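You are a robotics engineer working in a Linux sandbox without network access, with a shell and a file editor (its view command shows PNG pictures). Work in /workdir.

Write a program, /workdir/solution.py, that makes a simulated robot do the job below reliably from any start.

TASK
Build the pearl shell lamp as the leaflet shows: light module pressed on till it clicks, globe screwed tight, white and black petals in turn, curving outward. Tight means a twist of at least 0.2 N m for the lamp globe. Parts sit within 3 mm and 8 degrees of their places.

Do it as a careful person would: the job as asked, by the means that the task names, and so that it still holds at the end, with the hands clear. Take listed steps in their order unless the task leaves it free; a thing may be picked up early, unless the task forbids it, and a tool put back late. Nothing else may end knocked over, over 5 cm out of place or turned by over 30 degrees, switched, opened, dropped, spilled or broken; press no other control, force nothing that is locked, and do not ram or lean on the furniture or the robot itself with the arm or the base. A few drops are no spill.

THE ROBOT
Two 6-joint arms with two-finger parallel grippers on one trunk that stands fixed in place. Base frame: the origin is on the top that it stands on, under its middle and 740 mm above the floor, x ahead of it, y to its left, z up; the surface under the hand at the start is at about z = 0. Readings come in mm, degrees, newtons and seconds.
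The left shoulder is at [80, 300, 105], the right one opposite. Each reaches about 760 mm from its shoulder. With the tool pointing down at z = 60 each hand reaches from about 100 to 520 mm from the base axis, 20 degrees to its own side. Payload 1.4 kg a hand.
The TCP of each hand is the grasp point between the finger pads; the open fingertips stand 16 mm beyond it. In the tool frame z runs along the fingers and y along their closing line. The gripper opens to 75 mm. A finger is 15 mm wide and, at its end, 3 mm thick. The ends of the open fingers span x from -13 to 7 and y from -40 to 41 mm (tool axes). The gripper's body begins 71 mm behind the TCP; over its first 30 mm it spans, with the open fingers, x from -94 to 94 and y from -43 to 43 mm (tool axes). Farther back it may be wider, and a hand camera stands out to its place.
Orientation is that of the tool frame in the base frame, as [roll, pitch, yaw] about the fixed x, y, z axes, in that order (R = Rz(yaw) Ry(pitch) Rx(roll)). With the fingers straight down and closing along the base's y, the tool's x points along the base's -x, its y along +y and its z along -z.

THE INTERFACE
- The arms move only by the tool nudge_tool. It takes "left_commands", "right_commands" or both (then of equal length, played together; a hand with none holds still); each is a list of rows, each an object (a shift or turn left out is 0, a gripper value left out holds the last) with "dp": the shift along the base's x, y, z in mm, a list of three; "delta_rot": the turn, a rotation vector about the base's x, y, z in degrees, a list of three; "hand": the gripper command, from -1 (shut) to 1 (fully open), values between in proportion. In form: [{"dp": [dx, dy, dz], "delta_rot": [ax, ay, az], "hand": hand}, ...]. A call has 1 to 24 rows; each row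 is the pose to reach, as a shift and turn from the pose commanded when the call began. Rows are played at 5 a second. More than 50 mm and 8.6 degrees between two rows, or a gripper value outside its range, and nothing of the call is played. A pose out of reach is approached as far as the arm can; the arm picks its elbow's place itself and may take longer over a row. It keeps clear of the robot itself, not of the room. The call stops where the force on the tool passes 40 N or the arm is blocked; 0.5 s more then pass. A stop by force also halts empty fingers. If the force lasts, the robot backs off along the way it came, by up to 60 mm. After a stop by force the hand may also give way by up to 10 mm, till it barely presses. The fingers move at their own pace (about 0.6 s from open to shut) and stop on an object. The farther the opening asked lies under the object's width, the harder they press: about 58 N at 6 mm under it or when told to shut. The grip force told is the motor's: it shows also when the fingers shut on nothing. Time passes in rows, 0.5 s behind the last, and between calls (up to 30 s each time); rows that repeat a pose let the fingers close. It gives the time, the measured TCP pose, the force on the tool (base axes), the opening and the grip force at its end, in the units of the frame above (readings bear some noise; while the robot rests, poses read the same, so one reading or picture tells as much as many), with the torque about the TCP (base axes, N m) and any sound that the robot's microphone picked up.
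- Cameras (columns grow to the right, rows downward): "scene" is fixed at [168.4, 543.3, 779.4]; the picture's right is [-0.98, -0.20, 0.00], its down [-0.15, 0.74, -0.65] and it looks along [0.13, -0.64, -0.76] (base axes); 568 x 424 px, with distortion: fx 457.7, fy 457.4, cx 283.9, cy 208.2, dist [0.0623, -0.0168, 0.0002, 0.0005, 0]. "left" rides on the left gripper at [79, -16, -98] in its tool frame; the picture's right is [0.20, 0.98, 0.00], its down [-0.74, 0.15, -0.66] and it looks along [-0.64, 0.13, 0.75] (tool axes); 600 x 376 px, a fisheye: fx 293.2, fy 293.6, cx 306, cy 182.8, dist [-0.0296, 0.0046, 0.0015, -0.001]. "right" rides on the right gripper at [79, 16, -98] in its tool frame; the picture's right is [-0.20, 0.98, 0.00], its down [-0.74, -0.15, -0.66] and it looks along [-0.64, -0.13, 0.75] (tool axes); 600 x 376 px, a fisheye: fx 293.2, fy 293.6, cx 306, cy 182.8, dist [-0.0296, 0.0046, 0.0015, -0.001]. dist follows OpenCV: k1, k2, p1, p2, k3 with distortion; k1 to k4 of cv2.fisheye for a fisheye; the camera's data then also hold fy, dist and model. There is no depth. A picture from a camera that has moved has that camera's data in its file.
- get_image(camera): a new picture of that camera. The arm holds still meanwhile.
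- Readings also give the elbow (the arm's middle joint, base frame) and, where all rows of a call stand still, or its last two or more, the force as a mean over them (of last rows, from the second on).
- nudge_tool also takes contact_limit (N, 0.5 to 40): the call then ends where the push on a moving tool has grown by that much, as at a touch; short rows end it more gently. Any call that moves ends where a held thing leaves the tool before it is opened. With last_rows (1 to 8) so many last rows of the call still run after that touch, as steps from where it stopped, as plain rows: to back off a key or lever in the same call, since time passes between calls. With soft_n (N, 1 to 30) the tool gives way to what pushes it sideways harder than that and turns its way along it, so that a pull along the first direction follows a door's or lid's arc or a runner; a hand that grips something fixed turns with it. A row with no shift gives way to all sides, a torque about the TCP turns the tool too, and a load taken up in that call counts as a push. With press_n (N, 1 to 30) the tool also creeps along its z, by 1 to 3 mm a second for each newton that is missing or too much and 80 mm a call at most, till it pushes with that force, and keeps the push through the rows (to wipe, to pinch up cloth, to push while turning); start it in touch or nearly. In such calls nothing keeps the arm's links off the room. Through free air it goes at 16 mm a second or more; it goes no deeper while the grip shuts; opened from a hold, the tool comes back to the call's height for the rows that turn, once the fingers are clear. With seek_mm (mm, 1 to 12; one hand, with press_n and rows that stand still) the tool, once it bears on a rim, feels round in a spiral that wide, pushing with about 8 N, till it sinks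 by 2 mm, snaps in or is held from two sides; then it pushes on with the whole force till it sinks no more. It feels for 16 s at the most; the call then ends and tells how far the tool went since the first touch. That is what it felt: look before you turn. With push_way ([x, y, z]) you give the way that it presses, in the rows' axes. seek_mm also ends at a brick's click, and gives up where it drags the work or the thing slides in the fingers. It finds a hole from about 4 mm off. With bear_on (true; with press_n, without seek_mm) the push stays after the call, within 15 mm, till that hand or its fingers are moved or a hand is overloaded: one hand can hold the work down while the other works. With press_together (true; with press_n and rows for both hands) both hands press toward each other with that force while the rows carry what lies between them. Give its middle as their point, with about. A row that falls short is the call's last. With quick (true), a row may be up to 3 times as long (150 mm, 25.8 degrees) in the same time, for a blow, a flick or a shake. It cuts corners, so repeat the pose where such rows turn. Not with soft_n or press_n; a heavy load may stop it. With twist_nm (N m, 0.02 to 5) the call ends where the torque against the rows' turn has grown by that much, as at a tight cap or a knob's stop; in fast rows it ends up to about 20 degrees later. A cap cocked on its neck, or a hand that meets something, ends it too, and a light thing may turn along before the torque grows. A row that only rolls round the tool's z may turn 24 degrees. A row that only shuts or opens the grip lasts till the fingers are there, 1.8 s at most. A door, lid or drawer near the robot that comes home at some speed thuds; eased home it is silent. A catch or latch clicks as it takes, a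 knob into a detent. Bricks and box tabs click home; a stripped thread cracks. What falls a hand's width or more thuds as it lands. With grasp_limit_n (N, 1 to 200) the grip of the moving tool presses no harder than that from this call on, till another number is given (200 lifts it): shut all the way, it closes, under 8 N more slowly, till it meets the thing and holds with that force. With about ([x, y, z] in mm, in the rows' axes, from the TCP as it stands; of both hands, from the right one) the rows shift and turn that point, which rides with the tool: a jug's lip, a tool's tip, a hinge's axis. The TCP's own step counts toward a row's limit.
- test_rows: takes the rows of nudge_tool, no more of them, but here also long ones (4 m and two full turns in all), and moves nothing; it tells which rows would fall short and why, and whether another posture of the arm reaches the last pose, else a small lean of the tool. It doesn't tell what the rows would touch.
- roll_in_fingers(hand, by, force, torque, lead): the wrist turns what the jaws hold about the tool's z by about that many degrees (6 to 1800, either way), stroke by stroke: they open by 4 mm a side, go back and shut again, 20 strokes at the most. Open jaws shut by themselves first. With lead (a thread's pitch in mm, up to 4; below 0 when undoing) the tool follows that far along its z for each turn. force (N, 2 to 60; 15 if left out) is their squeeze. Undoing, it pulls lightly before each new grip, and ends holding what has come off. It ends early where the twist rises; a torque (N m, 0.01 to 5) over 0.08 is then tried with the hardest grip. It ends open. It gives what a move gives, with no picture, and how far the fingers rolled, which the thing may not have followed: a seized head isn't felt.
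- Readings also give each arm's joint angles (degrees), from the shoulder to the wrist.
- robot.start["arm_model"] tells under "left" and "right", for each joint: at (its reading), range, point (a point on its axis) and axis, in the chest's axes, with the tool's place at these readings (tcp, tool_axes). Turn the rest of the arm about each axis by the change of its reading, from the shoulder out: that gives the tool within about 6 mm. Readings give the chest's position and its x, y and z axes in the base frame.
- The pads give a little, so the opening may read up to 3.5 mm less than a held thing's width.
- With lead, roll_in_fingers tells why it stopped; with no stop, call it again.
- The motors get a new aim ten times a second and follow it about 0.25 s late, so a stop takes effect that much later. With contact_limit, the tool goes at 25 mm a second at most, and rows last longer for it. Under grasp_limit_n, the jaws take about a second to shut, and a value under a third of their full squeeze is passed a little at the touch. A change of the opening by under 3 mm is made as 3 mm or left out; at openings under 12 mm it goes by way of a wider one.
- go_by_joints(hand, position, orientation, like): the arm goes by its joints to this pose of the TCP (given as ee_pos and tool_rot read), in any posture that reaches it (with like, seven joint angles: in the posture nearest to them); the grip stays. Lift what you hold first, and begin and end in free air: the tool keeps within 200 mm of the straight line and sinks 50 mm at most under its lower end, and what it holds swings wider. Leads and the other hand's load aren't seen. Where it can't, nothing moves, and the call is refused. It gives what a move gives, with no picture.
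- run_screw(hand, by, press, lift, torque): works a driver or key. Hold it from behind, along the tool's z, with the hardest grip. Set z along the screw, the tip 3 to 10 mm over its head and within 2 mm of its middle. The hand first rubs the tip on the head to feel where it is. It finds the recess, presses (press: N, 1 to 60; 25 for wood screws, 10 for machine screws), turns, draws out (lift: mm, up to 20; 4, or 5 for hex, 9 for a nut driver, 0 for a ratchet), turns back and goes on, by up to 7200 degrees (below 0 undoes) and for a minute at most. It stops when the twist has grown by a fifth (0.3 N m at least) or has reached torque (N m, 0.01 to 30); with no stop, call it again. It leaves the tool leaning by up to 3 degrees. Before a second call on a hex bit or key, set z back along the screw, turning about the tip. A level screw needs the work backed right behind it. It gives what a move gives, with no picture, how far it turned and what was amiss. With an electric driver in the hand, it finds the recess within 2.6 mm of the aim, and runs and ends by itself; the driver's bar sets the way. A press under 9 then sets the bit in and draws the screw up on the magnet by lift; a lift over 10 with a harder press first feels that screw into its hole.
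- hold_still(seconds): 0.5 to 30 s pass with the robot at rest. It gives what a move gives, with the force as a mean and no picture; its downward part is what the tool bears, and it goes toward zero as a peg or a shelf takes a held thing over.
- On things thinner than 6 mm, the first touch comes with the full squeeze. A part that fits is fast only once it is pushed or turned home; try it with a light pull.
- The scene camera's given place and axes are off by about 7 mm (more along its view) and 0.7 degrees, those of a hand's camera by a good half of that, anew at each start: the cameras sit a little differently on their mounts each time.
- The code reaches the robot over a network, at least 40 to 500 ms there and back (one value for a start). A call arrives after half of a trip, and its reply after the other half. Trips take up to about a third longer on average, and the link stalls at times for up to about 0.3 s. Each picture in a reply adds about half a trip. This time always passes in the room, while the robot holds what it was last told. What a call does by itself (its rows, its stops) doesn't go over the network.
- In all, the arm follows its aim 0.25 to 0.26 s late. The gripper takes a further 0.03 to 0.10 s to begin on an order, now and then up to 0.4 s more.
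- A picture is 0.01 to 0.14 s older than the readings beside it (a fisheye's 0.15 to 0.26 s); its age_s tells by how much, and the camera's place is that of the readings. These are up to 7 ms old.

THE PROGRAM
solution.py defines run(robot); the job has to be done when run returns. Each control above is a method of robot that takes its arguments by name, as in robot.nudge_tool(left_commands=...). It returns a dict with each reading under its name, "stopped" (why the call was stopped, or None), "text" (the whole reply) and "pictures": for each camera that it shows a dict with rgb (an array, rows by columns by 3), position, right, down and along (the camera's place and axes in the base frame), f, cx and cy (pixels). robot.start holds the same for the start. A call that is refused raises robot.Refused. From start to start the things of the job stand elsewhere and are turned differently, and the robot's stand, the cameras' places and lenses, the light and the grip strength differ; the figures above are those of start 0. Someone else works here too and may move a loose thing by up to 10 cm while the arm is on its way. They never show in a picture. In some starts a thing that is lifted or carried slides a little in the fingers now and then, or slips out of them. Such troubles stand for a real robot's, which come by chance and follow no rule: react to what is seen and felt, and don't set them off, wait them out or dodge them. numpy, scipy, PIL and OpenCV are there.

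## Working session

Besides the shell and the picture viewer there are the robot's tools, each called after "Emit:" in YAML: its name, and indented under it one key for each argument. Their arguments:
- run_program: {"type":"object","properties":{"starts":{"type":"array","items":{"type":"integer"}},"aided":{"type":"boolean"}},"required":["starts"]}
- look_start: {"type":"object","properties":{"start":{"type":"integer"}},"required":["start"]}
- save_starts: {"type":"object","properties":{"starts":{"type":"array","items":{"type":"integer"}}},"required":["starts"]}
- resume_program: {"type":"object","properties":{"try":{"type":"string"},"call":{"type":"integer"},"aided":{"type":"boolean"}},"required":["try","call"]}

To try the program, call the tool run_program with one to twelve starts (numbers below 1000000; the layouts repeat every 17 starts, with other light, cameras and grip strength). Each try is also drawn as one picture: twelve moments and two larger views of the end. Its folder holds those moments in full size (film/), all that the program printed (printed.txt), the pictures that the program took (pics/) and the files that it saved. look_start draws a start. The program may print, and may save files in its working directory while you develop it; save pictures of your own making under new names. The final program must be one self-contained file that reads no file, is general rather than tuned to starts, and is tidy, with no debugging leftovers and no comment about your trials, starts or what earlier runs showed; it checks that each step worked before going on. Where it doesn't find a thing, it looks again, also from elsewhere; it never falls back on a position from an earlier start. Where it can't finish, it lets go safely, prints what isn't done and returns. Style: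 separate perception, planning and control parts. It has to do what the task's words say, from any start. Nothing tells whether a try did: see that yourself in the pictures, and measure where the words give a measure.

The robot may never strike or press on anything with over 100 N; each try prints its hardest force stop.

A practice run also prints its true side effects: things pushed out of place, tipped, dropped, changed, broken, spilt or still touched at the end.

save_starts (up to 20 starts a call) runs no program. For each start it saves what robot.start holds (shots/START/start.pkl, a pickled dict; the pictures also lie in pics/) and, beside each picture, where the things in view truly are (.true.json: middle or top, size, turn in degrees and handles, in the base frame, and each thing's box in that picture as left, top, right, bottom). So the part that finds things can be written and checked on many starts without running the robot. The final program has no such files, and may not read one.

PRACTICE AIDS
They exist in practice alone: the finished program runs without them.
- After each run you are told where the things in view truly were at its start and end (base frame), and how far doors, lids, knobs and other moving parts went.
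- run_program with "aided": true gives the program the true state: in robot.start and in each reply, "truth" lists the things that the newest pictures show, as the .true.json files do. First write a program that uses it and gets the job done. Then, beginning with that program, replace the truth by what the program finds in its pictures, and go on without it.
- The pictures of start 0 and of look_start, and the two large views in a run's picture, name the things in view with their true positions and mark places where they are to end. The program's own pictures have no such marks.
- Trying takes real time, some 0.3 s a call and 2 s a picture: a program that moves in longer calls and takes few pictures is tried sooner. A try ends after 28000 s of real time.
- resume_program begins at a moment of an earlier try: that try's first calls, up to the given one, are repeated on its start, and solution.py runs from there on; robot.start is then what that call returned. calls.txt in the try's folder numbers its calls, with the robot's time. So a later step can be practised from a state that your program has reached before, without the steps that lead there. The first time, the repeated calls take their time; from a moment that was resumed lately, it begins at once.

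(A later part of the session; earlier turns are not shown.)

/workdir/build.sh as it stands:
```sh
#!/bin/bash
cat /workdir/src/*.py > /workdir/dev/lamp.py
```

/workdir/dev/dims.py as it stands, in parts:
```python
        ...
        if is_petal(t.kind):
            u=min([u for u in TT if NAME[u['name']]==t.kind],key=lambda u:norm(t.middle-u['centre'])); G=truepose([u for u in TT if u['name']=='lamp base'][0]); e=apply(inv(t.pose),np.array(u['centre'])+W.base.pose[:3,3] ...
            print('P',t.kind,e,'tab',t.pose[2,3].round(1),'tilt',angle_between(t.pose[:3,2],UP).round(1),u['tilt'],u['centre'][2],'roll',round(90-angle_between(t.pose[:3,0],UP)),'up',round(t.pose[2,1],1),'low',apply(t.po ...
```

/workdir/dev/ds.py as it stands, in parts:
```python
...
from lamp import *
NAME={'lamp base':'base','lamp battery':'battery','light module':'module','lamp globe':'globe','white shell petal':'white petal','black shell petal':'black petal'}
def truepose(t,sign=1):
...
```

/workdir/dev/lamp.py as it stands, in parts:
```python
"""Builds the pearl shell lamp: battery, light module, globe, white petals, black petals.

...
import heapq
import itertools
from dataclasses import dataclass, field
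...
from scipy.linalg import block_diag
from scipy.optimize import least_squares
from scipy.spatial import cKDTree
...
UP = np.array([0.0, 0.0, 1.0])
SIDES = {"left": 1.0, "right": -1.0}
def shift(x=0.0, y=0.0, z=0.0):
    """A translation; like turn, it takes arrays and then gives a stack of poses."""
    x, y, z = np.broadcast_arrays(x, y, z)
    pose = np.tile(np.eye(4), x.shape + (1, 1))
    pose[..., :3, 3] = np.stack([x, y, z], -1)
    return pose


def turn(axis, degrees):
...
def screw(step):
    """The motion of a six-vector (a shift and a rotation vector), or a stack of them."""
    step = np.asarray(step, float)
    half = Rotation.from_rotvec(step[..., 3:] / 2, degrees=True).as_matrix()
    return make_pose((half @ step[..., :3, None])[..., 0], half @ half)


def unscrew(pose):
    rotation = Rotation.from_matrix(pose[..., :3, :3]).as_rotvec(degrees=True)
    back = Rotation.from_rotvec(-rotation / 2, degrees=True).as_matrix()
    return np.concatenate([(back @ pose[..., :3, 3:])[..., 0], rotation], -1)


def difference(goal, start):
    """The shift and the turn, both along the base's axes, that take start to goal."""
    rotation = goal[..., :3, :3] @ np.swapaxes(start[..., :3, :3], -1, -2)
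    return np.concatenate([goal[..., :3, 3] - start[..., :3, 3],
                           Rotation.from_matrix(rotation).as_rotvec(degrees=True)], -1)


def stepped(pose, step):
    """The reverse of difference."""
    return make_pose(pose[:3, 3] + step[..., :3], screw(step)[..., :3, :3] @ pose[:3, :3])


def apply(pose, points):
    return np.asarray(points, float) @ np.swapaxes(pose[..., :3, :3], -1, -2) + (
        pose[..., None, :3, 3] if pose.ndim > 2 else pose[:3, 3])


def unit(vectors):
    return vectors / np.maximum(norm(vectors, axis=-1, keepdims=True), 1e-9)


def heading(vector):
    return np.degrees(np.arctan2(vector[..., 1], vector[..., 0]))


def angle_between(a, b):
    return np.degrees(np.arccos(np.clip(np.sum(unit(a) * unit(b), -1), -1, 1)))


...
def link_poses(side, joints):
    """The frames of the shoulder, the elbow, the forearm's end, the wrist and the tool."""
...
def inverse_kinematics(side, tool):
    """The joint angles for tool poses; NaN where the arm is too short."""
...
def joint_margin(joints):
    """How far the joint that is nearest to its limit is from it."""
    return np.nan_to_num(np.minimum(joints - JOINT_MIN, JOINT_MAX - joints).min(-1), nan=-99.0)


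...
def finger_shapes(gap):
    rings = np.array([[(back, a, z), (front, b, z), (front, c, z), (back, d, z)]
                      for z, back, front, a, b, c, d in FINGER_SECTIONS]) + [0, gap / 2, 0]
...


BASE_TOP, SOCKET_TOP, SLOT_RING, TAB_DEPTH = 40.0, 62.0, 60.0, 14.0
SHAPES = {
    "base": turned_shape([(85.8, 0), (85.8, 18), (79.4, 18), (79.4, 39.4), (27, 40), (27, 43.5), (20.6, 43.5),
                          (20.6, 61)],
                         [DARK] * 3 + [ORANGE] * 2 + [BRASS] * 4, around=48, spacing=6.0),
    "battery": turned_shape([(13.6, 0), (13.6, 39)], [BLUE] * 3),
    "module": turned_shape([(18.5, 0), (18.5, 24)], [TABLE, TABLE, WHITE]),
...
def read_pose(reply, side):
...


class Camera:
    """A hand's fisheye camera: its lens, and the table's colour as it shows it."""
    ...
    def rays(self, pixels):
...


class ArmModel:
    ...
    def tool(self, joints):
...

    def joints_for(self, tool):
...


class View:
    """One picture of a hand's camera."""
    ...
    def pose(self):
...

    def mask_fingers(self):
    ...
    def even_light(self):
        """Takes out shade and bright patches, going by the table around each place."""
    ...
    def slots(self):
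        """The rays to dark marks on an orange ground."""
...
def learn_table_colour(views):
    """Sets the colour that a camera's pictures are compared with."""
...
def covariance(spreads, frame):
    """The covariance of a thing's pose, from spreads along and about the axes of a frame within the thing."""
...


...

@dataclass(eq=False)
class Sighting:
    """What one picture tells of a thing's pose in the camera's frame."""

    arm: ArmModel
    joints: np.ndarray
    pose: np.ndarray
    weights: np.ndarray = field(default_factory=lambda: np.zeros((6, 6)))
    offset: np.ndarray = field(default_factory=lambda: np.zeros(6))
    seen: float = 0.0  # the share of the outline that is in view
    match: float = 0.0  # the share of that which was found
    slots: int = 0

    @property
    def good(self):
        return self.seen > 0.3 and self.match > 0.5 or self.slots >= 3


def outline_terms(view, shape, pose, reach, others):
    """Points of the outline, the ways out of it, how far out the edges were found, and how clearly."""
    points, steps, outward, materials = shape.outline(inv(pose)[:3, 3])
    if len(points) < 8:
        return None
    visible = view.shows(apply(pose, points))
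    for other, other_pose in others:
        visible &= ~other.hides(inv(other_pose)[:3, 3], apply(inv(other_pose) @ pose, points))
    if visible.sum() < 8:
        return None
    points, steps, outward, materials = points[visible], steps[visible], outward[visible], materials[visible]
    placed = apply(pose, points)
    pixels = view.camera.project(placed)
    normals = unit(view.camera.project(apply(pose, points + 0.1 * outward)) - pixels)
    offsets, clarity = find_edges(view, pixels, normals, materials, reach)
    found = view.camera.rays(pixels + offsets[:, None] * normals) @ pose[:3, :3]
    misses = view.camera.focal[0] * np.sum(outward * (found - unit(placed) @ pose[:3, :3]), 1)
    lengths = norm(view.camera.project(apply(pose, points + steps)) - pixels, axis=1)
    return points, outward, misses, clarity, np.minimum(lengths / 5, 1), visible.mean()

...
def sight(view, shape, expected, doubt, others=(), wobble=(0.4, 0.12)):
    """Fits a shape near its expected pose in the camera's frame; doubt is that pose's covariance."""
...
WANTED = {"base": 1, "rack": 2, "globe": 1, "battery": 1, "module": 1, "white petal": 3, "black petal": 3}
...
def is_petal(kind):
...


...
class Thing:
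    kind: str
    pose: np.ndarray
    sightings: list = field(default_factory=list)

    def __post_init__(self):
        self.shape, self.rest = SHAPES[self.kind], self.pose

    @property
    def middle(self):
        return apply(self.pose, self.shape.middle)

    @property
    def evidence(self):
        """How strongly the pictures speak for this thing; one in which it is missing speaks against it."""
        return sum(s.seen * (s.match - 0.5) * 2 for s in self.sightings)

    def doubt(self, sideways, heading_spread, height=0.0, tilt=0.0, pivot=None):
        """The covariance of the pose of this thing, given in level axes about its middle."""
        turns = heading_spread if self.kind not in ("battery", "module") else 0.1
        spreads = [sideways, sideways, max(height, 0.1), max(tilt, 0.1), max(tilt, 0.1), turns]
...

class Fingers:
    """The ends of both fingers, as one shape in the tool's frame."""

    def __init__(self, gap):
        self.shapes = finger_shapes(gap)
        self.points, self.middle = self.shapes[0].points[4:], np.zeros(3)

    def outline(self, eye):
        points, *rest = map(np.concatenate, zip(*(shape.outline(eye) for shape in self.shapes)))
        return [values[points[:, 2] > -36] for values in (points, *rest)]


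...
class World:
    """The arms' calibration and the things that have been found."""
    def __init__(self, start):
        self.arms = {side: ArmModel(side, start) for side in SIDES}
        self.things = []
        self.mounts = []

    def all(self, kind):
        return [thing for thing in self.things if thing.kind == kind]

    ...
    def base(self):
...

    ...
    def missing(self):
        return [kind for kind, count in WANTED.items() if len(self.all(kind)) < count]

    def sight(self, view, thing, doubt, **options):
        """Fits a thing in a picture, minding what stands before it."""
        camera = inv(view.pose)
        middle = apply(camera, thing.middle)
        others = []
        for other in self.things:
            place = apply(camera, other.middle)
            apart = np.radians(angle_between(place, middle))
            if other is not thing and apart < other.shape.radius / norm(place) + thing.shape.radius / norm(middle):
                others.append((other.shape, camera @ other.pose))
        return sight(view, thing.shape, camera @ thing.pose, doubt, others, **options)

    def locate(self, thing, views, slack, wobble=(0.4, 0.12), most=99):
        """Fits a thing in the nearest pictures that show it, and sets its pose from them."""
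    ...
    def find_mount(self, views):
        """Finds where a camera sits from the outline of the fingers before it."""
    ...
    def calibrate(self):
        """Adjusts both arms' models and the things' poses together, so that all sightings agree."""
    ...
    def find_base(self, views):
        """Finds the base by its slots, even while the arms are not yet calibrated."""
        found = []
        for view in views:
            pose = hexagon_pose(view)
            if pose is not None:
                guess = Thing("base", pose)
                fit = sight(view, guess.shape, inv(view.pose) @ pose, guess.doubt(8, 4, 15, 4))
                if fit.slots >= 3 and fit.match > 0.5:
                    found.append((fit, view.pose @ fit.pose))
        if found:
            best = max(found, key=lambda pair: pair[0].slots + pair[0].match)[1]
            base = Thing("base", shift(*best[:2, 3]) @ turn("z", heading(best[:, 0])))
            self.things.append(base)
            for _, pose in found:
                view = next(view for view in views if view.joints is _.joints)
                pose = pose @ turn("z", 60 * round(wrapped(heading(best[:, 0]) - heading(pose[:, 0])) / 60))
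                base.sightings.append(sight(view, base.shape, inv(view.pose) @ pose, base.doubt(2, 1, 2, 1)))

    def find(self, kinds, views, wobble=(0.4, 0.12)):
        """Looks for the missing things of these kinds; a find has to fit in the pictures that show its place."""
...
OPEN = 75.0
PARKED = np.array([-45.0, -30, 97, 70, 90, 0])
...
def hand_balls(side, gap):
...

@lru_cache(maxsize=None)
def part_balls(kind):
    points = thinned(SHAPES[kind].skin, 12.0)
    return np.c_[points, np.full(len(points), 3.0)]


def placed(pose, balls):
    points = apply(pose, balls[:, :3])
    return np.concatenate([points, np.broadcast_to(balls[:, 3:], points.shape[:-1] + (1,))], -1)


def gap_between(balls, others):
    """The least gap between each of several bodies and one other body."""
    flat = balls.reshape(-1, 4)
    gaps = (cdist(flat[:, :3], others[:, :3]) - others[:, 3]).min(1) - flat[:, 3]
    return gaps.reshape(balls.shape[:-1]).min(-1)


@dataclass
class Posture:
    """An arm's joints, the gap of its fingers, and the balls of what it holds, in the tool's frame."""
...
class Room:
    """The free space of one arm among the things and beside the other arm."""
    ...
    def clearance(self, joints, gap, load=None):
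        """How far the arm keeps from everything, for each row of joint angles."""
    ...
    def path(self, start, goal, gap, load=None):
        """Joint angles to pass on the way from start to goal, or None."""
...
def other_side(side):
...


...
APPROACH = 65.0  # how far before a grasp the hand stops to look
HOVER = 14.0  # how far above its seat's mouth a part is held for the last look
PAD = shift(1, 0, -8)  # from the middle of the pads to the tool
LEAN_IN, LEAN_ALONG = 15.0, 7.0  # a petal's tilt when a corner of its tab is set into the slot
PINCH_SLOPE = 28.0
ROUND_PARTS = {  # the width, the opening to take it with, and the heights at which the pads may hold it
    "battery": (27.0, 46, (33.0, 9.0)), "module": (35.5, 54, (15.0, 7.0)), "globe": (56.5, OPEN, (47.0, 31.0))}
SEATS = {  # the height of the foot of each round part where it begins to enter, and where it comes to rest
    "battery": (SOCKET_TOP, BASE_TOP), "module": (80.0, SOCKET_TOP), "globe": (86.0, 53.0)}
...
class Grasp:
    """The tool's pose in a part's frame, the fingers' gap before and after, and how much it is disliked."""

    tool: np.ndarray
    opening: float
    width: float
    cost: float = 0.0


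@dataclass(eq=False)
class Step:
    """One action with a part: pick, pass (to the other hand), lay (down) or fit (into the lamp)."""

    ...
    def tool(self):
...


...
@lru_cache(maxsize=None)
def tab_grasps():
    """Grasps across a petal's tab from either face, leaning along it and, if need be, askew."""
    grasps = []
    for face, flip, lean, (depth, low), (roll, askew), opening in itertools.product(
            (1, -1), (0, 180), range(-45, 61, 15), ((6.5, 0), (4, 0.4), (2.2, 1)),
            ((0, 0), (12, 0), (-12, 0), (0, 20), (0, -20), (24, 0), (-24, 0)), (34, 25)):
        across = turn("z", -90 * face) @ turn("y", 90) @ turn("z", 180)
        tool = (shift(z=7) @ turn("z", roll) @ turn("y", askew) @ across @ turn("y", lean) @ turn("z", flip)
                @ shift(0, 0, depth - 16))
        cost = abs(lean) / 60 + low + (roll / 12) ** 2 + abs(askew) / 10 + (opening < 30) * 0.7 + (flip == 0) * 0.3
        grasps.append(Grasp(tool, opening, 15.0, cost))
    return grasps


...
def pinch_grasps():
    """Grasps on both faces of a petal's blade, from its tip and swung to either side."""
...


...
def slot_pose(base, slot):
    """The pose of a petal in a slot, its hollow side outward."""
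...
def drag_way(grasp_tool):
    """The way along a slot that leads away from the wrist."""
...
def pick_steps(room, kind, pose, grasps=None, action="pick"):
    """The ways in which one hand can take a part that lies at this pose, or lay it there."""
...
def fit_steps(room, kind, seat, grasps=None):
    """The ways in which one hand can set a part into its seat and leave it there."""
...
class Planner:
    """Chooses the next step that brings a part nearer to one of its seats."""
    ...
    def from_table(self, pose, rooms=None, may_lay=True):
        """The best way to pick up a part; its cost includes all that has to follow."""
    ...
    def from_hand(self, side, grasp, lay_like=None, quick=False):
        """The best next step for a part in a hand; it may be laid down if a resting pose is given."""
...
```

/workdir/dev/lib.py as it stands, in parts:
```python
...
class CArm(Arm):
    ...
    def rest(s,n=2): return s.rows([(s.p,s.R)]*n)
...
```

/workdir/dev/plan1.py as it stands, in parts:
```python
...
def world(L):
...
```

```bash
cd /workdir && cat dev/lib.py
```

```text
import numpy as np, pickle, cv2
from scipy.spatial.transform import Rotation as Rot
SIDE={'left':1.,'right':-1.}
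def rx(a): return Rot.from_euler('x',a,degrees=True).as_matrix()
def ry(a): return Rot.from_euler('y',a,degrees=True).as_matrix()
def rz(a): return Rot.from_euler('z',a,degrees=True).as_matrix()
T0=np.array([[0,0,1.],[0,1,0],[-1,0,0]])
LO=np.array([-148,-88,2,-88,2,-118.]); HI=np.array([173,118,175,88,178,118.])
def fk(h,q,full=False):
    s=SIDE[h]
    R=rz(-s*q[0]); p=np.array([60,300*s,105.])+R@[20,0,0]; pts=[p]
    R=R@ry(q[1]); p=p+R@[0,0,264.]; pts.append(p)
    R=R@ry(q[2]-90); p=p+R@[245,0,60.]; pts.append(p)
    R=R@ry(q[3]); p=p+R@[74,0,0.]; pts.append(p)
    R=R@rz(s*(q[4]-90))@rx(-s*q[5]); p=p+R@[166.3,0,-44.]
    return (p,R@T0,pts) if full else (p,R@T0)
def ik(h,p,R):
    s=SIDE[h]
    W=p-166.3*R[:,2]-44*R[:,0]-[60,300*s,105]
    a=np.degrees(np.arctan2(W[1],W[0]))
    M=rz(-a)@R@T0.T
    z=M[:,0]
    q6=np.degrees(np.arcsin(np.clip(z[1],-1,1))); pit=np.degrees(np.arctan2(-z[2],z[0]))
    if pit<-90: pit+=360
    N=rz(-q6)@ry(-pit)@M
    roll=np.degrees(np.arctan2(N[2,1],N[1,1]))
    r=np.hypot(W[0],W[1])-20-74*np.cos(np.radians(pit)); zz=W[2]+74*np.sin(np.radians(pit))
    L1,L2=264.,np.hypot(245,60); d=np.hypot(r,zz)
    c=(d*d-L1*L1-L2*L2)/(2*L1*L2)
    if abs(c)>1: return None
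    b=np.arccos(c)
    q2=np.degrees(np.arctan2(r,zz)-np.arctan2(L2*np.sin(b),L1+L2*np.cos(b)))
    q4=np.degrees(b+np.arctan2(60,245))
    return np.array([-s*a,q2,q4,pit-q2-(q4-90),90+s*q6,-s*roll])
def margin(q): return -99 if q is None else float(np.min(np.minimum(q-LO,HI-q)))
def pose(r,h): return np.array(r[h+'_ee_pos']),Rot.from_euler('xyz',r[h+'_tool_rot'],degrees=True).as_matrix()
def joints(r,h): return np.delete(np.array(r[h+'_joint angles']),2)
D=np.diag([-1.,1,-1])
def ori(yaw,pitch,roll=0): return rz(yaw)@ry(-pitch)@D@rz(roll)
def eul(R): return [float(x) for x in Rot.from_matrix(R).as_euler('xyz',degrees=True)]
def rv(R): return Rot.from_matrix(R).as_rotvec(degrees=True)
def rm(v): return Rot.from_rotvec(v,degrees=True).as_matrix()
if __name__=='__main__':
    d=pickle.load(open('/workdir/shots/0/start.pkl','rb'))
    for h in SIDE:
        p,R=pose(d,h); q=joints(d,h); print(p,fk(h,q)[0],rv(R.T@fk(h,q)[1]),q,ik(h,p,R))
        q=np.array([20,30,80,40,60,50.]); print(ik(h,*fk(h,q)))
    for z in (20,60,80,110,140):
      for pit in (0,10,20,30,45,60,90):
        rs=[r for r in range(50,800,5) if margin(ik('left',np.array([60.+r,300,z]),ori(0,pit)))>1]
        print(z,pit,rs[0] if rs else None,rs[-1] if rs else None,end=' | ')
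      print()
def dgo(robot,h,p,R):
    p=np.array(p,float); q=ik(h,p,R)
    if q is None: print('no ik',p); return None
    try:
        r=robot.go_by_joints(hand=h,position=list(map(float,p)),orientation=eul(R))
        pp,RR=pose(r,h)
        print(r['time_s'],r['stopped'],'q',np.round(q,1),np.round(joints(r,h)-q,1),'err',np.round(pp-p,1),np.round(rv(RR@R.T),1),r[h+'_ft_force'])
        return r
    except robot.Refused as e: print('refused',e,np.round(q,1))
class Log:
    """wraps robot, records all calls"""
    def __init__(s,robot): s.r=robot; s.start=robot.start; s.Refused=robot.Refused; s.log=[('start',{},robot.start)]
    def __getattr__(s,n):
        f=getattr(s.r,n)
        def g(**k):
            r=f(**k); s.log.append((n,k,r)); return r
        return g
    def save(s): pickle.dump(s.log,open('log.pkl','wb'))
class Arm:
    def __init__(s,robot,h):
        s.robot=robot; s.h=h; s.r=robot.start; s.sync()
    def sync(s): s.p,s.R=pose(s.r,s.h)
    def jump(s,q):
        p,R=fk(s.h,q); s.r=s.robot.go_by_joints(hand=s.h,position=list(map(float,p)),orientation=eul(R)); s.p,s.R=p,R
    def rows(s,poses,hand=None,**k):
        for i in range(0,len(poses),24):
            ch=poses[i:i+24]
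            rows=[{'dp':[float(x) for x in p-s.p],'delta_rot':[float(x) for x in rv(R@s.R.T)]} for p,R in ch]
            if hand is not None:
                for r in rows: r['hand']=hand
            s.r=s.robot.nudge_tool(**{s.h+'_commands':rows},**k)
            if s.r['stopped']:
                print('stopped:',s.r['stopped']); s.sync(); return False
            s.p,s.R=ch[-1]
        return True
    def toq(s,q,mm=40,deg=7.5,**k):
        q0=ik(s.h,s.p,s.R); n=1
        while True:
            P=[fk(s.h,q0+(q-q0)*i/n) for i in range(n+1)]
            if all(np.linalg.norm(a[0]-b[0])<mm and np.linalg.norm(rv(a[1]@b[1].T))<deg for a,b in zip(P,P[1:])): break
            n+=1
        return s.rows(P[1:],**k)
    def line(s,p,R=None,mm=30,deg=7.5,hold=0,**k):
        R=s.R if R is None else R; p=np.array(p,float); v=rv(R@s.R.T)
        n=int(max(np.linalg.norm(p-s.p)/mm,np.linalg.norm(v)/deg))+1
        return s.rows([(s.p+(p-s.p)*i/n,rm(v*i/n)@s.R) for i in range(1,n+1)]+[(p,R)]*hold,**k)
    def grip(s,v,**k): return s.rows([(s.p,s.R)],hand=v,**k)
    def look(s): return s.robot.get_image(camera=s.h)['pictures'][s.h]
    @property
    def q(s): return joints(s.r,s.h)
    @property
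    def meas(s): return pose(s.r,s.h)
    def say(s,t=''):
        p,R=s.meas; r=s.r; h=s.h
        print(t,'t',r['time_s'],'p',p,'err',np.round(p-s.p,1),np.round(rv(R@s.R.T),1),'F',r[h+'_ft_force'],r[h+'_moment'],'gap',r[h+'_finger_gap'],r[h+'_finger_force'],{k:v for k,v in r.items() if k not in KNOWN and v is not None and 'allow' not in k})
KNOWN={'text','time_s','chest position','chest axes','truth','pictures','arm_model'}|{h+'_'+k for h in SIDE for k in ('ee_pos','tool_rot','ft_force','moment','finger_gap','finger_force','joint angles','elbow')}
def campose(pic): return np.array(pic['position']),np.array([pic['right'],pic['down'],pic['along']]).T
def proj_c(pic,X):
    X=np.asarray(X,float); k=pic['dist']
    if pic['model']=='fisheye':
        r=np.hypot(X[...,0],X[...,1]); t=np.arctan2(r,X[...,2]); t2=t*t
        s=t*(1+t2*(k[0]+t2*(k[1]+t2*(k[2]+t2*k[3]))))/np.maximum(r,1e-9)
        return np.stack([pic['f']*X[...,0]*s+pic['cx'],pic['fy']*X[...,1]*s+pic['cy']],-1)
    x=X[...,0]/X[...,2];y=X[...,1]/X[...,2];r2=x*x+y*y;s=1+r2*(k[0]+r2*(k[1]+r2*k[4]))
    return np.stack([pic['f']*(x*s+2*k[2]*x*y+k[3]*(r2+2*x*x))+pic['cx'],pic['fy']*(y*s+k[2]*(r2+2*y*y)+2*k[3]*x*y)+pic['cy']],-1)
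def ray_c(pic,uv):
    uv=np.asarray(uv,float); k=pic['dist']; x=(uv[...,0]-pic['cx'])/pic['f']; y=(uv[...,1]-pic['cy'])/pic['fy']
    d=np.maximum(np.hypot(x,y),1e-9); t=d.copy()
    if pic['model']=='fisheye':
        for _ in range(8): t2=t*t; t=d/(1+t2*(k[0]+t2*(k[1]+t2*(k[2]+t2*k[3]))))
    else:
        for _ in range(8): t2=t*t; t=d/(1+t2*(k[0]+t2*k[1]))
        t=np.arctan(t)
    return np.stack([x/d*np.sin(t),y/d*np.sin(t),np.cos(t)],-1)
def mount(start,h):
    p,R=pose(start,h); c,C=campose(start['pictures'][h]); return R.T@(c-p),R.T@C
def harness(main):
    def run(robot):
        import sys,contextlib,traceback
        robot=Log(robot); np.set_printoptions(precision=2,suppress=True,linewidth=200)
        with open('out.txt','w') as f, contextlib.redirect_stdout(f):
            try: main(robot)
            except Exception: traceback.print_exc(file=f); traceback.print_exc()
            finally: robot.save()
    return run
def thing(r,name): return [t for t in r['truth'] if name in t['name']]
import os,re
def startno(): return int(re.search(r'start(\d+)',os.getcwd()).group(1))
class CArm(Arm):
    """poses are true poses"""
    def __init__(s,robot,h,cal=None):
        s.cal=(cal or pickle.load(open(f'/workdir/dev/cal_{startno()}.pkl','rb')))[h]; Arm.__init__(s,robot,h)
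    def true(s,p,R):
        p,R=fk(s.h,ik(s.h,p,R)+s.cal['dq']); return p+s.cal['t'],R
    def qof(s,p,R):
        q=ik(s.h,np.array(p,float)-s.cal['t'],R); return None if q is None else q-s.cal['dq']
    def read(s,p,R): return fk(s.h,s.qof(p,R))
    @property
    def at(s): return s.true(*s.meas)
    @property
    def aim(s): return s.true(s.p,s.R)
    def go(s,p,R,**k):
        q=s.qof(p,R); assert margin(q)>0,(q,p); return s.toq(q,**k)
    def lin(s,p,R=None,mm=30,deg=7.5,hold=0,**k):
        p0,R0=s.aim; R=R0 if R is None else R; p=np.array(p,float); v=rv(R@R0.T)
        n=int(max(np.linalg.norm(p-p0)/mm,np.linalg.norm(v)/deg))+1
        P=[s.read(p0+(p-p0)*i/n,rm(v*i/n)@R0) for i in range(1,n+1)]
        return s.rows(P+P[-1:]*hold,**k)
    def rest(s,n=2): return s.rows([(s.p,s.R)]*n)
    def settle(s,p,R,tol=1.0,n=4):
        p=np.array(p,float)
        for i in range(n):
            s.rest(); e=p-s.at[0]
            if np.linalg.norm(e)<tol: break
            s.lin(s.aim[0]+0.8*e,R)
    def look(s):
        pic=Arm.look(s); c,C=campose(pic); mt=s.cal['mt']; R=Rot.from_matrix(C@mt[1].T).as_matrix(); p,R=s.true(c-R@mt[0],R)
        pic['c']=p+R@s.cal['c']; pic['C']=R@s.cal['C']; pic['p']=p; pic['R']=R; pic['h']=s.h; return pic
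    def say(s,t=''):
        p,R=s.at; r=s.r; h=s.h
        print(t,'t',r['time_s'],'p',p.round(1),'err',np.round(p-s.aim[0],1),np.round(rv(R@s.aim[1].T),1),'F',r[h+'_ft_force'],r[h+'_moment'],'gap',r[h+'_finger_gap'],r[h+'_finger_force'],{k:v for k,v in r.items() if k not in KNOWN and v is not None and 'allow' not in k})
def brief(r,name): return [(t['centre'],t['yaw'],t['tilt']) for t in thing(r,name)]
def pics(run): return [r['pictures'][k['camera']] for n,k,r in pickle.load(open(f'/workdir/runs/{run}/log.pkl','rb')) if n=='get_image']
def P2(pic,X): return proj_c(pic,(np.asarray(X,float)-pic['c'])@pic['C'])
def samp(im,uv,m=cv2.INTER_LINEAR):
    sh=uv.shape[:-1]; u=uv.reshape(-1,sh[-1],2).astype(np.float32)
    return cv2.remap(im,u[...,0],u[...,1],m).reshape(sh+im.shape[2:])
def zoom(pic,X,mm=130,n=300):
    d=np.array(X,float)-pic['c']; d/=np.linalg.norm(d); r=np.cross(d,[0,0,1]); r/=np.linalg.norm(r); dn=np.cross(d,r)
    g=np.linspace(-mm/2,mm/2,n); return samp(pic['rgb'],P2(pic,X+g[None,:,None]*r+g[:,None,None]*dn),cv2.INTER_CUBIC)
def sheet(ims,cols,fn='a'):
    ims=list(ims)
    while len(ims)%cols: ims.append(ims[0]*0)
    cv2.imwrite(f'/workdir/view/{fn}.png',np.vstack([np.hstack(ims[k:k+cols]) for k in range(0,len(ims),cols)])[...,::-1])
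KP=np.array([350,350,350,50,14,12.])
def jac(h,q):
    p,R=fk(h,q); J=np.zeros((6,6))
    for i in range(6):
        d=np.zeros(6); d[i]=1e-3; p2,R2=fk(h,q+d); J[:3,i]=(p2-p)/np.radians(1e-3)/1000; J[3:,i]=rv(R2@R.T)/1e-3
    return J
def qest(h,r):
    q=joints(r,h); p,R=pose(r,h); p0,R0=fk(h,q); J=jac(h,q)*np.r_[[17.453]*3,[1]*3][:,None]
    A=np.vstack([J,np.eye(6)]); b=np.r_[p-p0,rv(R@R0.T),np.zeros(6)]
    return q+np.linalg.lstsq(A,b,rcond=None)[0]
def qrows(a,Q,**k): return a.rows([fk(a.h,q) for q in Q],**k)
def dither(a,q,amp=0.8,n=10):
    A=np.array([.35,.5,.6,1.0,1.6,1.6])*amp
    qrows(a,[q+A*(-1)**i*(1-i/n) for i in range(n)]+[q,q])
def push(a,F,at=None,q=None,n=4,**k):
    """command = present joints + deflection that gives force F at point at"""
    q=qest(a.h,a.r) if q is None else q; p=a.at[0]; W=np.r_[F,np.cross((at-p)/1000,F) if at is not None else np.zeros(3)]
    q1=q+np.degrees(jac(a.h,q).T@W/KP); q0=ik(a.h,a.p,a.R)
    return qrows(a,[q0+(q1-q0)*(i+1)/n for i in range(n)]+[q1]*2,**k)
def T4(p,R=np.eye(3)):
    T=np.eye(4); T[:3,:3]=R; T[:3,3]=p; return T
inv=np.linalg.inv
def PR(T): return T[:3,3].copy(),T[:3,:3].copy()
def frame(z,y): z=np.array(z,float); y=np.array(y,float); return np.c_[np.cross(y,z),y,z]
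def meet(h1,G1s,h2,G2s,centre,n=3000,seed=0):
    rng=np.random.default_rng(seed); best=(-999,)
    def sc(T,G1,G2):
        m=min(margin(ik(h,*PR(T@G@T4([0,0,-d])))) for h,G in ((h1,G1),(h2,G2)) for d in (0,60))
        return min(m,25)-100*max(0,(T@G2)[2,2]+.4)-np.linalg.norm(T[:3,3]-centre)/20
    for i in range(n):
        G1=G1s[rng.integers(len(G1s))]; G2=G2s[rng.integers(len(G2s))]
        R=ori(-SIDE[h1]*rng.uniform(20,100),rng.uniform(20,70),rng.uniform(-180,180))@G1[:3,:3].T
        T=T4(centre+rng.normal(0,20,3),R); s=sc(T,G1,G2)
        if s>best[0]: best=(s,T,G1,G2)
    return best
def petalT(t):
    R=rz(t['yaw'])@rx(t['tilt']); return T4(np.array(t['centre'])-R@[0,13.5,49],R)
def tabgrasp(flip,lean=0):
    return T4([0,0,4],frame([0,-1,0],[1,0,0]))@T4([0,0,0],rz(180*flip))@T4([0,0,0],ry((18+lean)*(1 if flip else -1)))@T4([0,0,-8.5])
def facegrasp(flip,psi,s=28.):
    c,sn=np.cos(np.radians(s)),np.sin(np.radians(s))
    return T4([0,12.8,72],frame([0,-sn,-c],[0,c,-sn]))@T4([0,0,0],ry(psi))@T4([0,0,0],rz(180*flip))@T4([0,0,-8.])
def slotT(B,az): return T4(np.array([B[0],B[1],26.])+rz(az)@[60,0,0],rz(az-90))
```

View /workdir/start0/pics/000_scene.png

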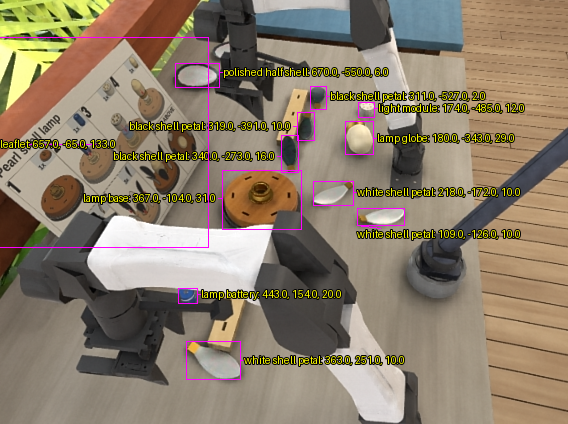

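```bash
cd /workdir/dev && cat > plan2.py <<'E'
from plan1 import *
for L in map(int,sys.argv[1:]):
    W=world(L); print(L,'base',W.base.pose[:2,3],'racks',[(t.pose[:2,3],round(heading(t.pose[:,0]))) for t in W.all('rack')],'wall',W.free_ahead)
    for t in W.things:
        if is_petal(t.kind):
            o=[]
            for h in SIDES:
                S=pick_steps(Room(W,h,W.things),t.kind,t.pose); S2=pick_steps(Room(W,h,[t]),t.kind,t.pose); o.append((len(S),round(min([s.cost for s in S]+[99]),1),len(S2)))
            print('  ',t.kind[:5],'tab',apply(t.pose,[0,0,7]),'z',t.pose[:3,2].round(2)*100,'y',t.pose[2,1].round(2),'x',t.pose[2,0].round(2),o)
E
python plan2.py 4 6 7 9 2
```

```text
4 base [219.7  34.6] racks [(array([360.7, 170.2]), 90), (array([ 361. , -371.1]), 90)] wall 534.5082935025675
   white tab [433.9 126.   10.3] z [ 29.  91. -30.] y 0.95 x -0.03 [(162, np.float64(1.9), 166), (35, np.float64(4.1), 47)]
   white tab [432.9  78.8  11.1] z [-54. -78. -32.] y 0.95 x 0.02 [(156, np.float64(1.9), 176), (56, np.float64(2.3), 63)]
   white tab [274.8 199.7  12.3] z [-65.  69. -32.] y 0.95 x -0.02 [(135, np.float64(1.6), 136), (74, np.float64(4.1), 100)]
   black tab [ 490.7 -369.    12.8] z [ 12. -93. -35.] y 0.93 x -0.06 [(0, 99, 0), (148, np.float64(2.7), 178)]
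   black tab [ 127.  -306.8   12.6] z [ 93. -16. -34.] y 0.94 x 0.04 [(0, 99, 0), (2, np.float64(10.8), 2)]
   black tab [ 452.3 -324.2    2.8] z [-99.  14.   5.] y 1.0 x 0.07 [(0, 99, 0), (2, np.float64(8.8), 2)]
6 base [419.   17.1] racks [(array([361.7, 220.4]), 90), (array([ 363.4, -321.3]), 90)] wall 526.5755288312348
   white tab [249.4  15.4  11.9] z [ 53.  78. -33.] y 0.94 x -0.01 [(170, np.float64(1.5), 200), (122, np.float64(1.8), 134)]
   white tab [153.9 -39.9  11.8] z [-82.  48. -32.] y 0.95 x -0.01 [(67, np.float64(1.6), 82), (130, np.float64(1.5), 237)]
   white tab [237.5 403.6  12.2] z [ 93. -19. -33.] y 0.94 x 0.05 [(207, np.float64(1.6), 209), (0, 99, 0)]
   black tab [ 304.2 -405.    11.9] z [ 22. -92. -33.] y 0.94 x -0.05 [(0, 99, 0), (218, np.float64(1.8), 231)]
   black tab [ 330.6 -249.9   11.2] z [-73. -61. -31.] y 0.95 x -0.05 [(0, 99, 0), (0, 99, 134)]
   black tab [ 399.9 -264.5   15.5] z [-98. -11.  17.] y -0.99 x 0.0 [(0, 99, 0), (95, np.float64(1.7), 112)]
7 base [163.1  23.2] racks [(array([363.2, 270.9]), 90), (array([ 365. , -270.3]), 90)] wall 585.2252809997511
   white tab [461.4 345.4  11.5] z [  7. -94. -32.] y 0.95 x 0.04 [(193, np.float64(1.8), 193), (0, 99, 0)]
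   white tab [318.6  36.1  11.3] z [ 46. -83. -32.] y 0.95 x 0.06 [(118, np.float64(2.1), 123), (153, np.float64(2.0), 157)]
   white tab [426.2 152.2  11.1] z [ 92.  24. -32.] y 0.95 x -0.01 [(103, np.float64(1.9), 126), (6, np.float64(8.9), 29)]
   black tab [ 334.4 -169.3   11. ] z [-20.  93. -32.] y 0.94 x 0.06 [(0, 99, 40), (0, 99, 236)]
   black tab [ 474.3 -441.6   12.3] z [ 94.   2. -34.] y 0.94 x 0.02 [(0, 99, 0), (107, np.float64(1.8), 112)]
   black tab [ 473.9 -207.6   10.3] z [-82.  48. -31.] y 0.95 x 0.01 [(2, np.float64(9.5), 8), (88, np.float64(1.9), 92)]
9 base [381.9 135.7] racks [(array([ 361.2, -121.2]), 89), (array([367.2, 420.8]), 89)] wall 507.722077999551
   white tab [123.5 107.9  12.1] z [ 93. -18. -32.] y 0.95 x 0.04 [(240, np.float64(1.6), 240), (179, np.float64(1.7), 179)]
   white tab [318.6 416.4  12. ] z [-38. -87. -32.] y 0.95 x 0.01 [(154, np.float64(2.1), 169), (0, 99, 0)]
   white tab [371.4 545.1  10.2] z [ 90.  32. -30.] y 0.95 x 0.07 [(0, 99, 104), (0, 99, 0)]
   black tab [476.8 -47.3  10.3] z [ -9. -94. -32.] y 0.95 x -0.03 [(35, np.float64(4.5), 54), (74, np.float64(2.6), 74)]
   black tab [ 406.4 -304.8   10.6] z [-95.   2. -31.] y 0.95 x 0.0 [(0, 99, 0), (106, np.float64(1.8), 106)]
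   black tab [316.4 -16.    4. ] z [-38. -89.  27.] y -0.96 x 0.02 [(9, np.float64(4.8), 21), (5, np.float64(5.0), 14)]
2 base [171.  -77.9] racks [(array([363.4, 220.4]), 90), (array([ 360.3, -321.1]), 90)] wall 546.2799091496048
   white tab [449.2 203.7  11. ] z [-36.  88. -31.] y 0.95 x -0.05 [(117, np.float64(2.0), 132), (3, np.float64(11.3), 3)]
   white tab [461.1 122.8   3.4] z [-97.  23.  -3.] y 0.99 x 0.1 [(4, np.float64(7.8), 4), (0, 99, 0)]
   white tab [184.4  69.3  11.3] z [-57.  76. -30.] y 0.95 x -0.05 [(136, np.float64(1.9), 146), (106, np.float64(2.0), 175)]
   black tab [ 194.1 -362.4   11.6] z [ 39.  86. -32.] y 0.95 x 0.03 [(0, 99, 0), (249, np.float64(1.8), 249)]
   black tab [ 440.2 -192.3   11.4] z [ 89. -31. -34.] y 0.94 x -0.01 [(0, 99, 14), (66, np.float64(1.9), 116)]
   black tab [ 362.9 -504.9    2.1] z [ -2. 100.   2.] y 1.0 x 0.0 [(0, 99, 0), (5, np.float64(5.1), 5)]
```

```bash
cd /workdir
cd dev && python - <<'E'
from plan1 import *
np.set_printoptions(precision=2)
for face in (1,-1):
  for flip in (0,180):
    T=turn("z", -90 * face) @ turn("y", 90) @ turn("z", 180)@turn('z',flip); print(face,flip,'x',T[:3,0],'y',T[:3,1],'z',T[:3,2])
g=pinch_grasps()[10]; print(g.tool, g.cost)
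W=world(0); print(W.arms['left'].tool(PARKED)[:3,3]); 
for q in [[-50,-13,102,61,87,25],[-53,-25,97,78,86,23],[-45,-45,116,80,82,17],[0,-45,116,80,82,17],[0,-24,96,78,90,0],[0,-4,93,60,90,0],[33,-14,84,81,84,94],[29,-31,111,81,85,45],[45,-44,115,79,90,0],[50,-38,102,73,72,71]]:
    q=np.array(q,float); print(W.arms['left'].tool(q)[:3,3].round(), Room(W,'left',W.things).clearance(q[None],75), Room(W,'left',W.things,Posture(W.arms['right'].start_joints)).clearance(q[None],75))
E
head -5 /workdir/runs/039_start104/calls.txt; ls /workdir/runs/039_start104 /workdir/runs/039_start104/pics | head -20; grep -h -i "heard\|snap" -r /workdir/runs/01*/out.txt | head -5
```

```text
1 0 x [0. 0. 1.] y [-1. -0.  0.] z [ 0. -1.  0.]
1 180 x [-0. -0. -1.] y [ 1.  0. -0.] z [ 0. -1.  0.]
-1 0 x [-0. -0.  1.] y [ 1. -0.  0.] z [0. 1. 0.]
-1 180 x [ 0.  0. -1.] y [-1.  0. -0.] z [0. 1. 0.]
[[ 1.    0.    0.    1.  ]
 [ 0.   -0.88 -0.47 16.16]
 [ 0.    0.47 -0.88 79.06]
 [ 0.    0.    0.    1.  ]] 0.0
[217.19 456.65 279.12]
[267. 504. 199.] [30.] [30.]
[208. 448. 251.] [30.] [30.]
[173. 362. 201.] [30.] [30.]
[184. 264. 201.] [30.] [30.]
[269. 300. 249.] [30.] [30.]
[392. 300. 203.] [30.] [30.]
[264.  95. 297.] [30.] [30.]
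[180. 182. 199.] [30.] [30.]
[153. 208. 202.] [30.] [30.]
[113.  96. 305.] [30.] [30.]
1 3.0 s nudge_tool
2 4.4 s nudge_tool
3 4.8 s get_image
4 6.6 s nudge_tool
5 8.0 s nudge_tool
/workdir/runs/039_start104:
calls.txt
film
film.png
log.pkl
out.txt
printed.txt
solution.py
6 t 154.7 p [303.8  52.6  99.7] err [-1.  -1.4 10.2] [ 1.  -0.  -0.2] F [3.6, -1.0, 19.0] [-0.09, -0.02, -0.05] gap 0.0 42.3 {'heard': 'snap'}ls: cannot access '/workdir/runs/039_start104/pics': No such file or directory
```

```bash
cd /workdir && python - <<'E'
import re
p='src/35_routes.py'; s=open(p).read()
a=s.index('@lru_cache(maxsize=None)\ndef tab_grasps'); b=s.index('@lru_cache(maxsize=None)\ndef pinch_grasps')
s=s[:a]+'''@lru_cache(maxsize=None)
def edge_grasps():
    """Grasps across a petal's tab, or else its blade, from either face, leaning along it and, if need be, askew."""
    grasps = []
    for (place, width, worse), face, flip, lean, (depth, low), (roll, askew), (room, tight) in itertools.product(
            PETAL_HOLDS, (1, -1), (0, 180), range(-45, 61, 15), ((6.5, 0), (4, 0.4), (2.2, 1.5), (1.2, 3)),
            ((0, 0), (12, 0), (-12, 0), (0, 20), (0, -20), (24, 0), (-24, 0)), ((19, 0), (10, 0.7))):
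        if worse and (askew or abs(roll) > 12) or not worse and depth < 2:
            continue
        square = turn("z", -90 * face) @ turn("y", 90) @ turn("z", 180) @ turn("y", lean) @ turn("z", flip)
        square = square @ shift(z=depth - 16)
        cost = worse + abs(lean) / 60 + low + (roll / 12) ** 2 + abs(askew) / 10 + tight + flip / 300
        grasps.append(Grasp(place @ turn("z", roll) @ turn("y", askew) @ square, width + room, width, cost,
                            place @ square))
    return grasps


'''+s[b:]
s=s.replace('tab_grasps()','edge_grasps()')
s=s.replace('''PINCH_SLOPE = 28.0
''','''PINCH_SLOPE = 28.0
PETAL_HOLDS = [  # where a petal can be taken edge to edge, its width there, and how much that is disliked
    (shift(z=7), 15.0, 0), (shift(0, 0.4, 25) @ turn("x", -3), 28.0, 3), (shift(0, 8, 62) @ turn("x", -21), 41.5, 4)]
''')
s=s.replace('''    """The tool's pose in a part's frame, the fingers' gap before and after, and how much it is disliked."""

    tool: np.ndarray
    opening: float
    width: float
    cost: float = 0.0
''','''    """The tool's pose in a part's frame, the fingers' gap before and after, and how much it is disliked.

    Where the squeeze turns the part square with the pads, squared is the tool's pose after that.
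    """

    tool: np.ndarray
    opening: float
    width: float
    cost: float = 0.0
    squared: np.ndarray = None
''')
s+='''

def petal_matches(world, kind, slots, things):
    """Pairs the loose petals of one colour with slots; gives the total cost and the pairs, easiest petal first."""
    petals, rooms = world.loose(kind), [Room(world, side, things) for side in SIDES]
    picks = np.array([[least_cost(pick_steps(room, kind, petal.pose)) for room in rooms] for petal in petals])
    fits = np.array([[least_cost(fit_steps(room, kind, slot_pose(world.base.pose, slot))) for room in rooms]
                     for slot in slots])
    costs = (picks[:, None, :, None] + fits[None, :, None, :] + LAY_COST * np.eye(2)).min((2, 3))
    pairs = sorted(zip(*linear_sum_assignment(costs)), key=lambda pair: picks[pair[0]].min())
    return sum(costs[pair] for pair in pairs), [(petals[petal], slots[slot]) for petal, slot in pairs]


def least_cost(steps):
    return min((step.cost for step in steps), default=40.0)


def white_slots(world):
    """The three alternate slots for the white petals that leave the easiest job."""
    def cost(first):
        whites = [Thing("white petal", slot_pose(world.base.pose, slot)) for slot in range(first, 6, 2)]
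        return (petal_matches(world, "white petal", range(first, 6, 2), world.things)[0]
                + petal_matches(world, "black petal", range(1 - first, 6, 2), world.things + whites)[0])

    return list(range(min((0, 1), key=cost), 6, 2))


def top_tools(room, centre, tilts, gaps, back=APPROACH):
    """Tool poses all round a point on the lamp's axis, clockwise, for each tilt, and the cost of each."""
    tools = (centre @ turn("z", np.arange(0, -360, -STROKE_STEP)) @ turn("x", 180)
             @ turn("y", np.array(tilts, float)[:, None]))
    flat = tools.reshape(-1, 4, 4)
    return tools, room.costs([(flat @ gaps[0], gaps[1]), (flat @ shift(z=-back), gaps[1])]).reshape(len(tilts), -1)


def press_step(world, things):
    """The hand and the tool pose with which the shut fingers best press on the module's top."""
    options = []
    for side in SIDES:
        tilts = range(-40, 41, 10)
        tools, costs = top_tools(Room(world, side, things), world.base.pose @ shift(z=MODULE_TOP + 5), tilts,
                                 (FINGERTIP, 0))
        costs += np.abs(tilts)[:, None] / 10
        options.append((costs.min(), side, tools.reshape(-1, 4, 4)[costs.argmin()]))
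    cost, side, tool = min(options, key=lambda option: option[0])
    return (side, shift(z=-5) @ tool @ FINGERTIP) if cost < np.inf else None


def screw_stroke(world):
    """The hand and the tool poses of the longest and most upright clockwise stroke round the globe."""
    options = []
    for side in SIDES:
        room, tilts = Room(world, side, world.things), range(-60, 61, 15)
        tools, costs = top_tools(room, world.base.pose @ shift(z=GLOBE_HOLD), tilts, (PAD, OPEN), 20)
        for tilt, ring, ring_costs in zip(tilts, tools @ PAD, costs):
            joints = room.arm.joints_for(ring)
            smooth = (ring_costs < 3.5) & (abs(joints - np.roll(joints, 1, 0)).max(1) < 4 * STROKE_STEP)
            for first in np.flatnonzero(smooth & (room.costs([(ring @ shift(z=-APPROACH), OPEN)]) < np.inf)):
                run = (first + np.arange(int(STROKE_MOST / STROKE_STEP) + 1)) % len(ring)
                run = run[np.cumprod(smooth[run]) > 0]
                if len(run) > 3:
                    options.append((60 / len(run) + abs(tilt) / 10 + ring_costs[run].mean(), side, ring[run]))
    return min(options, key=lambda option: option[0])[1:] if options else None


def viewpoints(room, point, posture, count):
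    """Joint angles, unlike each other, from which a hand's camera sees a point well."""
    random, tries = np.random.default_rng(2), 1500
    bearing = heading(point - [60, 300 * room.arm.sign, 0]) + random.uniform(-60, 60, tries)
    tools = (turn("z", bearing) @ turn("y", 180 - random.uniform(0, 70, tries))
             @ turn("z", random.uniform(-110, 110, tries)))
    distance = random.uniform(220, 380, tries)
    tools = shift(*point) @ tools @ shift(*(distance[:, None] * unit(np.array([0.5, 0, -1])) - [79, 0, -98]).T)
    joints = room.arm.joints_for(tools)
    usable = np.flatnonzero(joint_margin(joints) > 6)
    joints = joints[usable[np.argsort((distance + 200 * tools[:, 2, 2])[usable])][:60]]
    if len(joints):
        joints = joints[room.clearance(joints, posture.gap, posture.load) > 25]
    chosen = list(joints[:1])
    while 0 < len(chosen) < min(count, len(joints)):
        chosen.append(joints[cdist(joints, chosen).min(1).argmax()])
    return chosen
'''
s=s.replace('''SEATS = {''','''FINGERTIP = shift(0, 0, -16)
MODULE_TOP, GLOBE_HOLD = 87.0, 93.0  # the heights on the lamp at which the module is pressed and the globe is turned
STROKE_STEP, STROKE_MOST = 6.0, 150.0
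LAY_COST = 12.0
SEATS = {''')
open(p,'w').write(s)

p='src/10_geometry.py'; s=open(p).read()
s=s.replace('import least_squares','import least_squares, linear_sum_assignment'); open(p,'w').write(s)

p='src/25_world.py'; s=open(p).read()
s=s.replace('''    sightings: list = field(default_factory=list)

    def __post_init__(self):
        self.shape, self.rest = SHAPES[self.kind], self.pose
''','''    sightings: list = field(default_factory=list)
    seat: np.ndarray = None  # once it is part of the lamp, its pose in the frame of the lamp's base

    def __post_init__(self):
        self.rest = self.pose

    @property
    def shape(self):
        return SHAPES[self.kind]
''')
s=s.replace('''class Fingers:''','''@dataclass(eq=False)
class Load:
    """A part in a hand: the fingers' gap on it, its pose in the tool's frame, and that pose's covariance."""

    kind: str
    width: float
    pose: np.ndarray
    doubt: np.ndarray = field(default_factory=lambda: np.zeros((6, 6)))

    def slack(self, size):
        """The covariance of a slide and a swing between the pads."""
        return covariance(size * np.array([1, 0.2, 1, 0.4, 1.5, 0.4]), inv(self.pose) @ shift(z=8))

    def refine(self, view, camera, others=(), wobble=(0.3, 0.1)):
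        """Corrects the pose by a picture taken from this pose in the tool's frame; tells whether the part was seen."""
        search = self.doubt + self.slack(1.5) + covariance(np.repeat(wobble, 3), inv(self.pose) @ camera)
        fits = []
        for swing, drop in ((0, 0), (10, 0), (-10, 0), (0, 6), (22, 0), (-22, 0), (38, 0), (-38, 0)):
            guess = inv(camera) @ shift(z=8 + drop) @ turn("y", swing) @ shift(z=-8) @ self.pose
            fits.append(sight(view, SHAPES[self.kind], guess, search, others, wobble))
            if fits[0].match > 0.8:
                break
        fit = max(fits, key=lambda fit: fit.match * (fit.seen > 0.15) + 0.1 * (fit is fits[0]))
        if fit.match < 0.5 or fit.seen < 0.15:
            return False
        miss = fit.offset - fit.weights @ unscrew(inv(camera @ fit.pose) @ self.pose)
        for size in (0.3, 1.5, 8):
            doubt = self.doubt + self.slack(size)
            spread = inv(fit.weights @ doubt @ fit.weights.T + np.eye(6))
            if miss @ spread @ miss < 20:
                break
        gain = doubt @ fit.weights.T @ spread
        self.pose, self.doubt = self.pose @ screw(gain @ miss), doubt - gain @ fit.weights @ doubt
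        return True


class Fingers:''')
s=s.replace('''        self.mounts = []

''','''        self.loads = dict.fromkeys(SIDES)
        self.mounts = []

''',1)
s=s.replace('''    @property
    def base(self):
        return self.all("base")[0]
''','''    def loose(self, kind):
        return [thing for thing in self.all(kind) if thing.seat is None]

    @property
    def base(self):
        return self.all("base")[0]

    def move_lamp(self, pose):
        self.base.pose = pose
        for thing in self.things:
            if thing.seat is not None:
                thing.pose = pose @ thing.seat
''')
s=s.replace('''        return [kind for kind, count in WANTED.items() if len(self.all(kind)) < count]
''','''        kinds = [thing.kind for thing in [*self.things, *self.loads.values()] if thing]
        return [kind for kind, count in WANTED.items() if kinds.count(kind) < count]
''')
s=s.replace('''        others = []
        for other in self.things:''','''        load = self.loads[view.arm.side]
        others = [(SHAPES[load.kind], inv(view.arm.mount) @ load.pose)] if load else []
        for other in self.things:''')
s=s.replace("found.append((fit, view.pose @ fit.pose))","found.append((fit.slots + fit.match, view.pose @ fit.pose, view))")
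s=s.replace("best = max(found, key=lambda pair: pair[0].slots + pair[0].match)[1]","best = max(found, key=lambda find: find[0])[1]")
s=s.replace('''            for _, pose in found:
                view = next(view for view in views if view.joints is _.joints)
''','''            for _, pose, view in found:
''')
open(p,'w').write(s)
E
cat > src/40_control.py <<'E'


# ======================================================================================
# CONTROL: moving a hand, and the skills built on that
# ======================================================================================

ROWS_PER_CALL, ROW_SHIFT, ROW_TURN = 24, 40.0, 7.4
SHAKE = np.array([0.35, 0.5, 0.6, 1.0, 1.6, 1.6])  # swings of the joints that overcome their friction
STIFFNESS = np.array([350.0, 350, 350, 18, 14, 12])  # of the joints, in N m per radian
HARDEST_GRIP = 200


class Trouble(Exception):
    """A step has not gone as planned."""


class Hand:
    """One arm with its gripper and its camera. Tool poses are true ones; joint angles are readings."""

    def __init__(self, robot, arm):
        self.robot, self.arm, self.side = robot, arm, arm.side
        self.read(robot.start)
        self.aim, self.bias, self.opening, self.heard = self.joints, np.zeros(6), OPEN, []

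    def read(self, reply):
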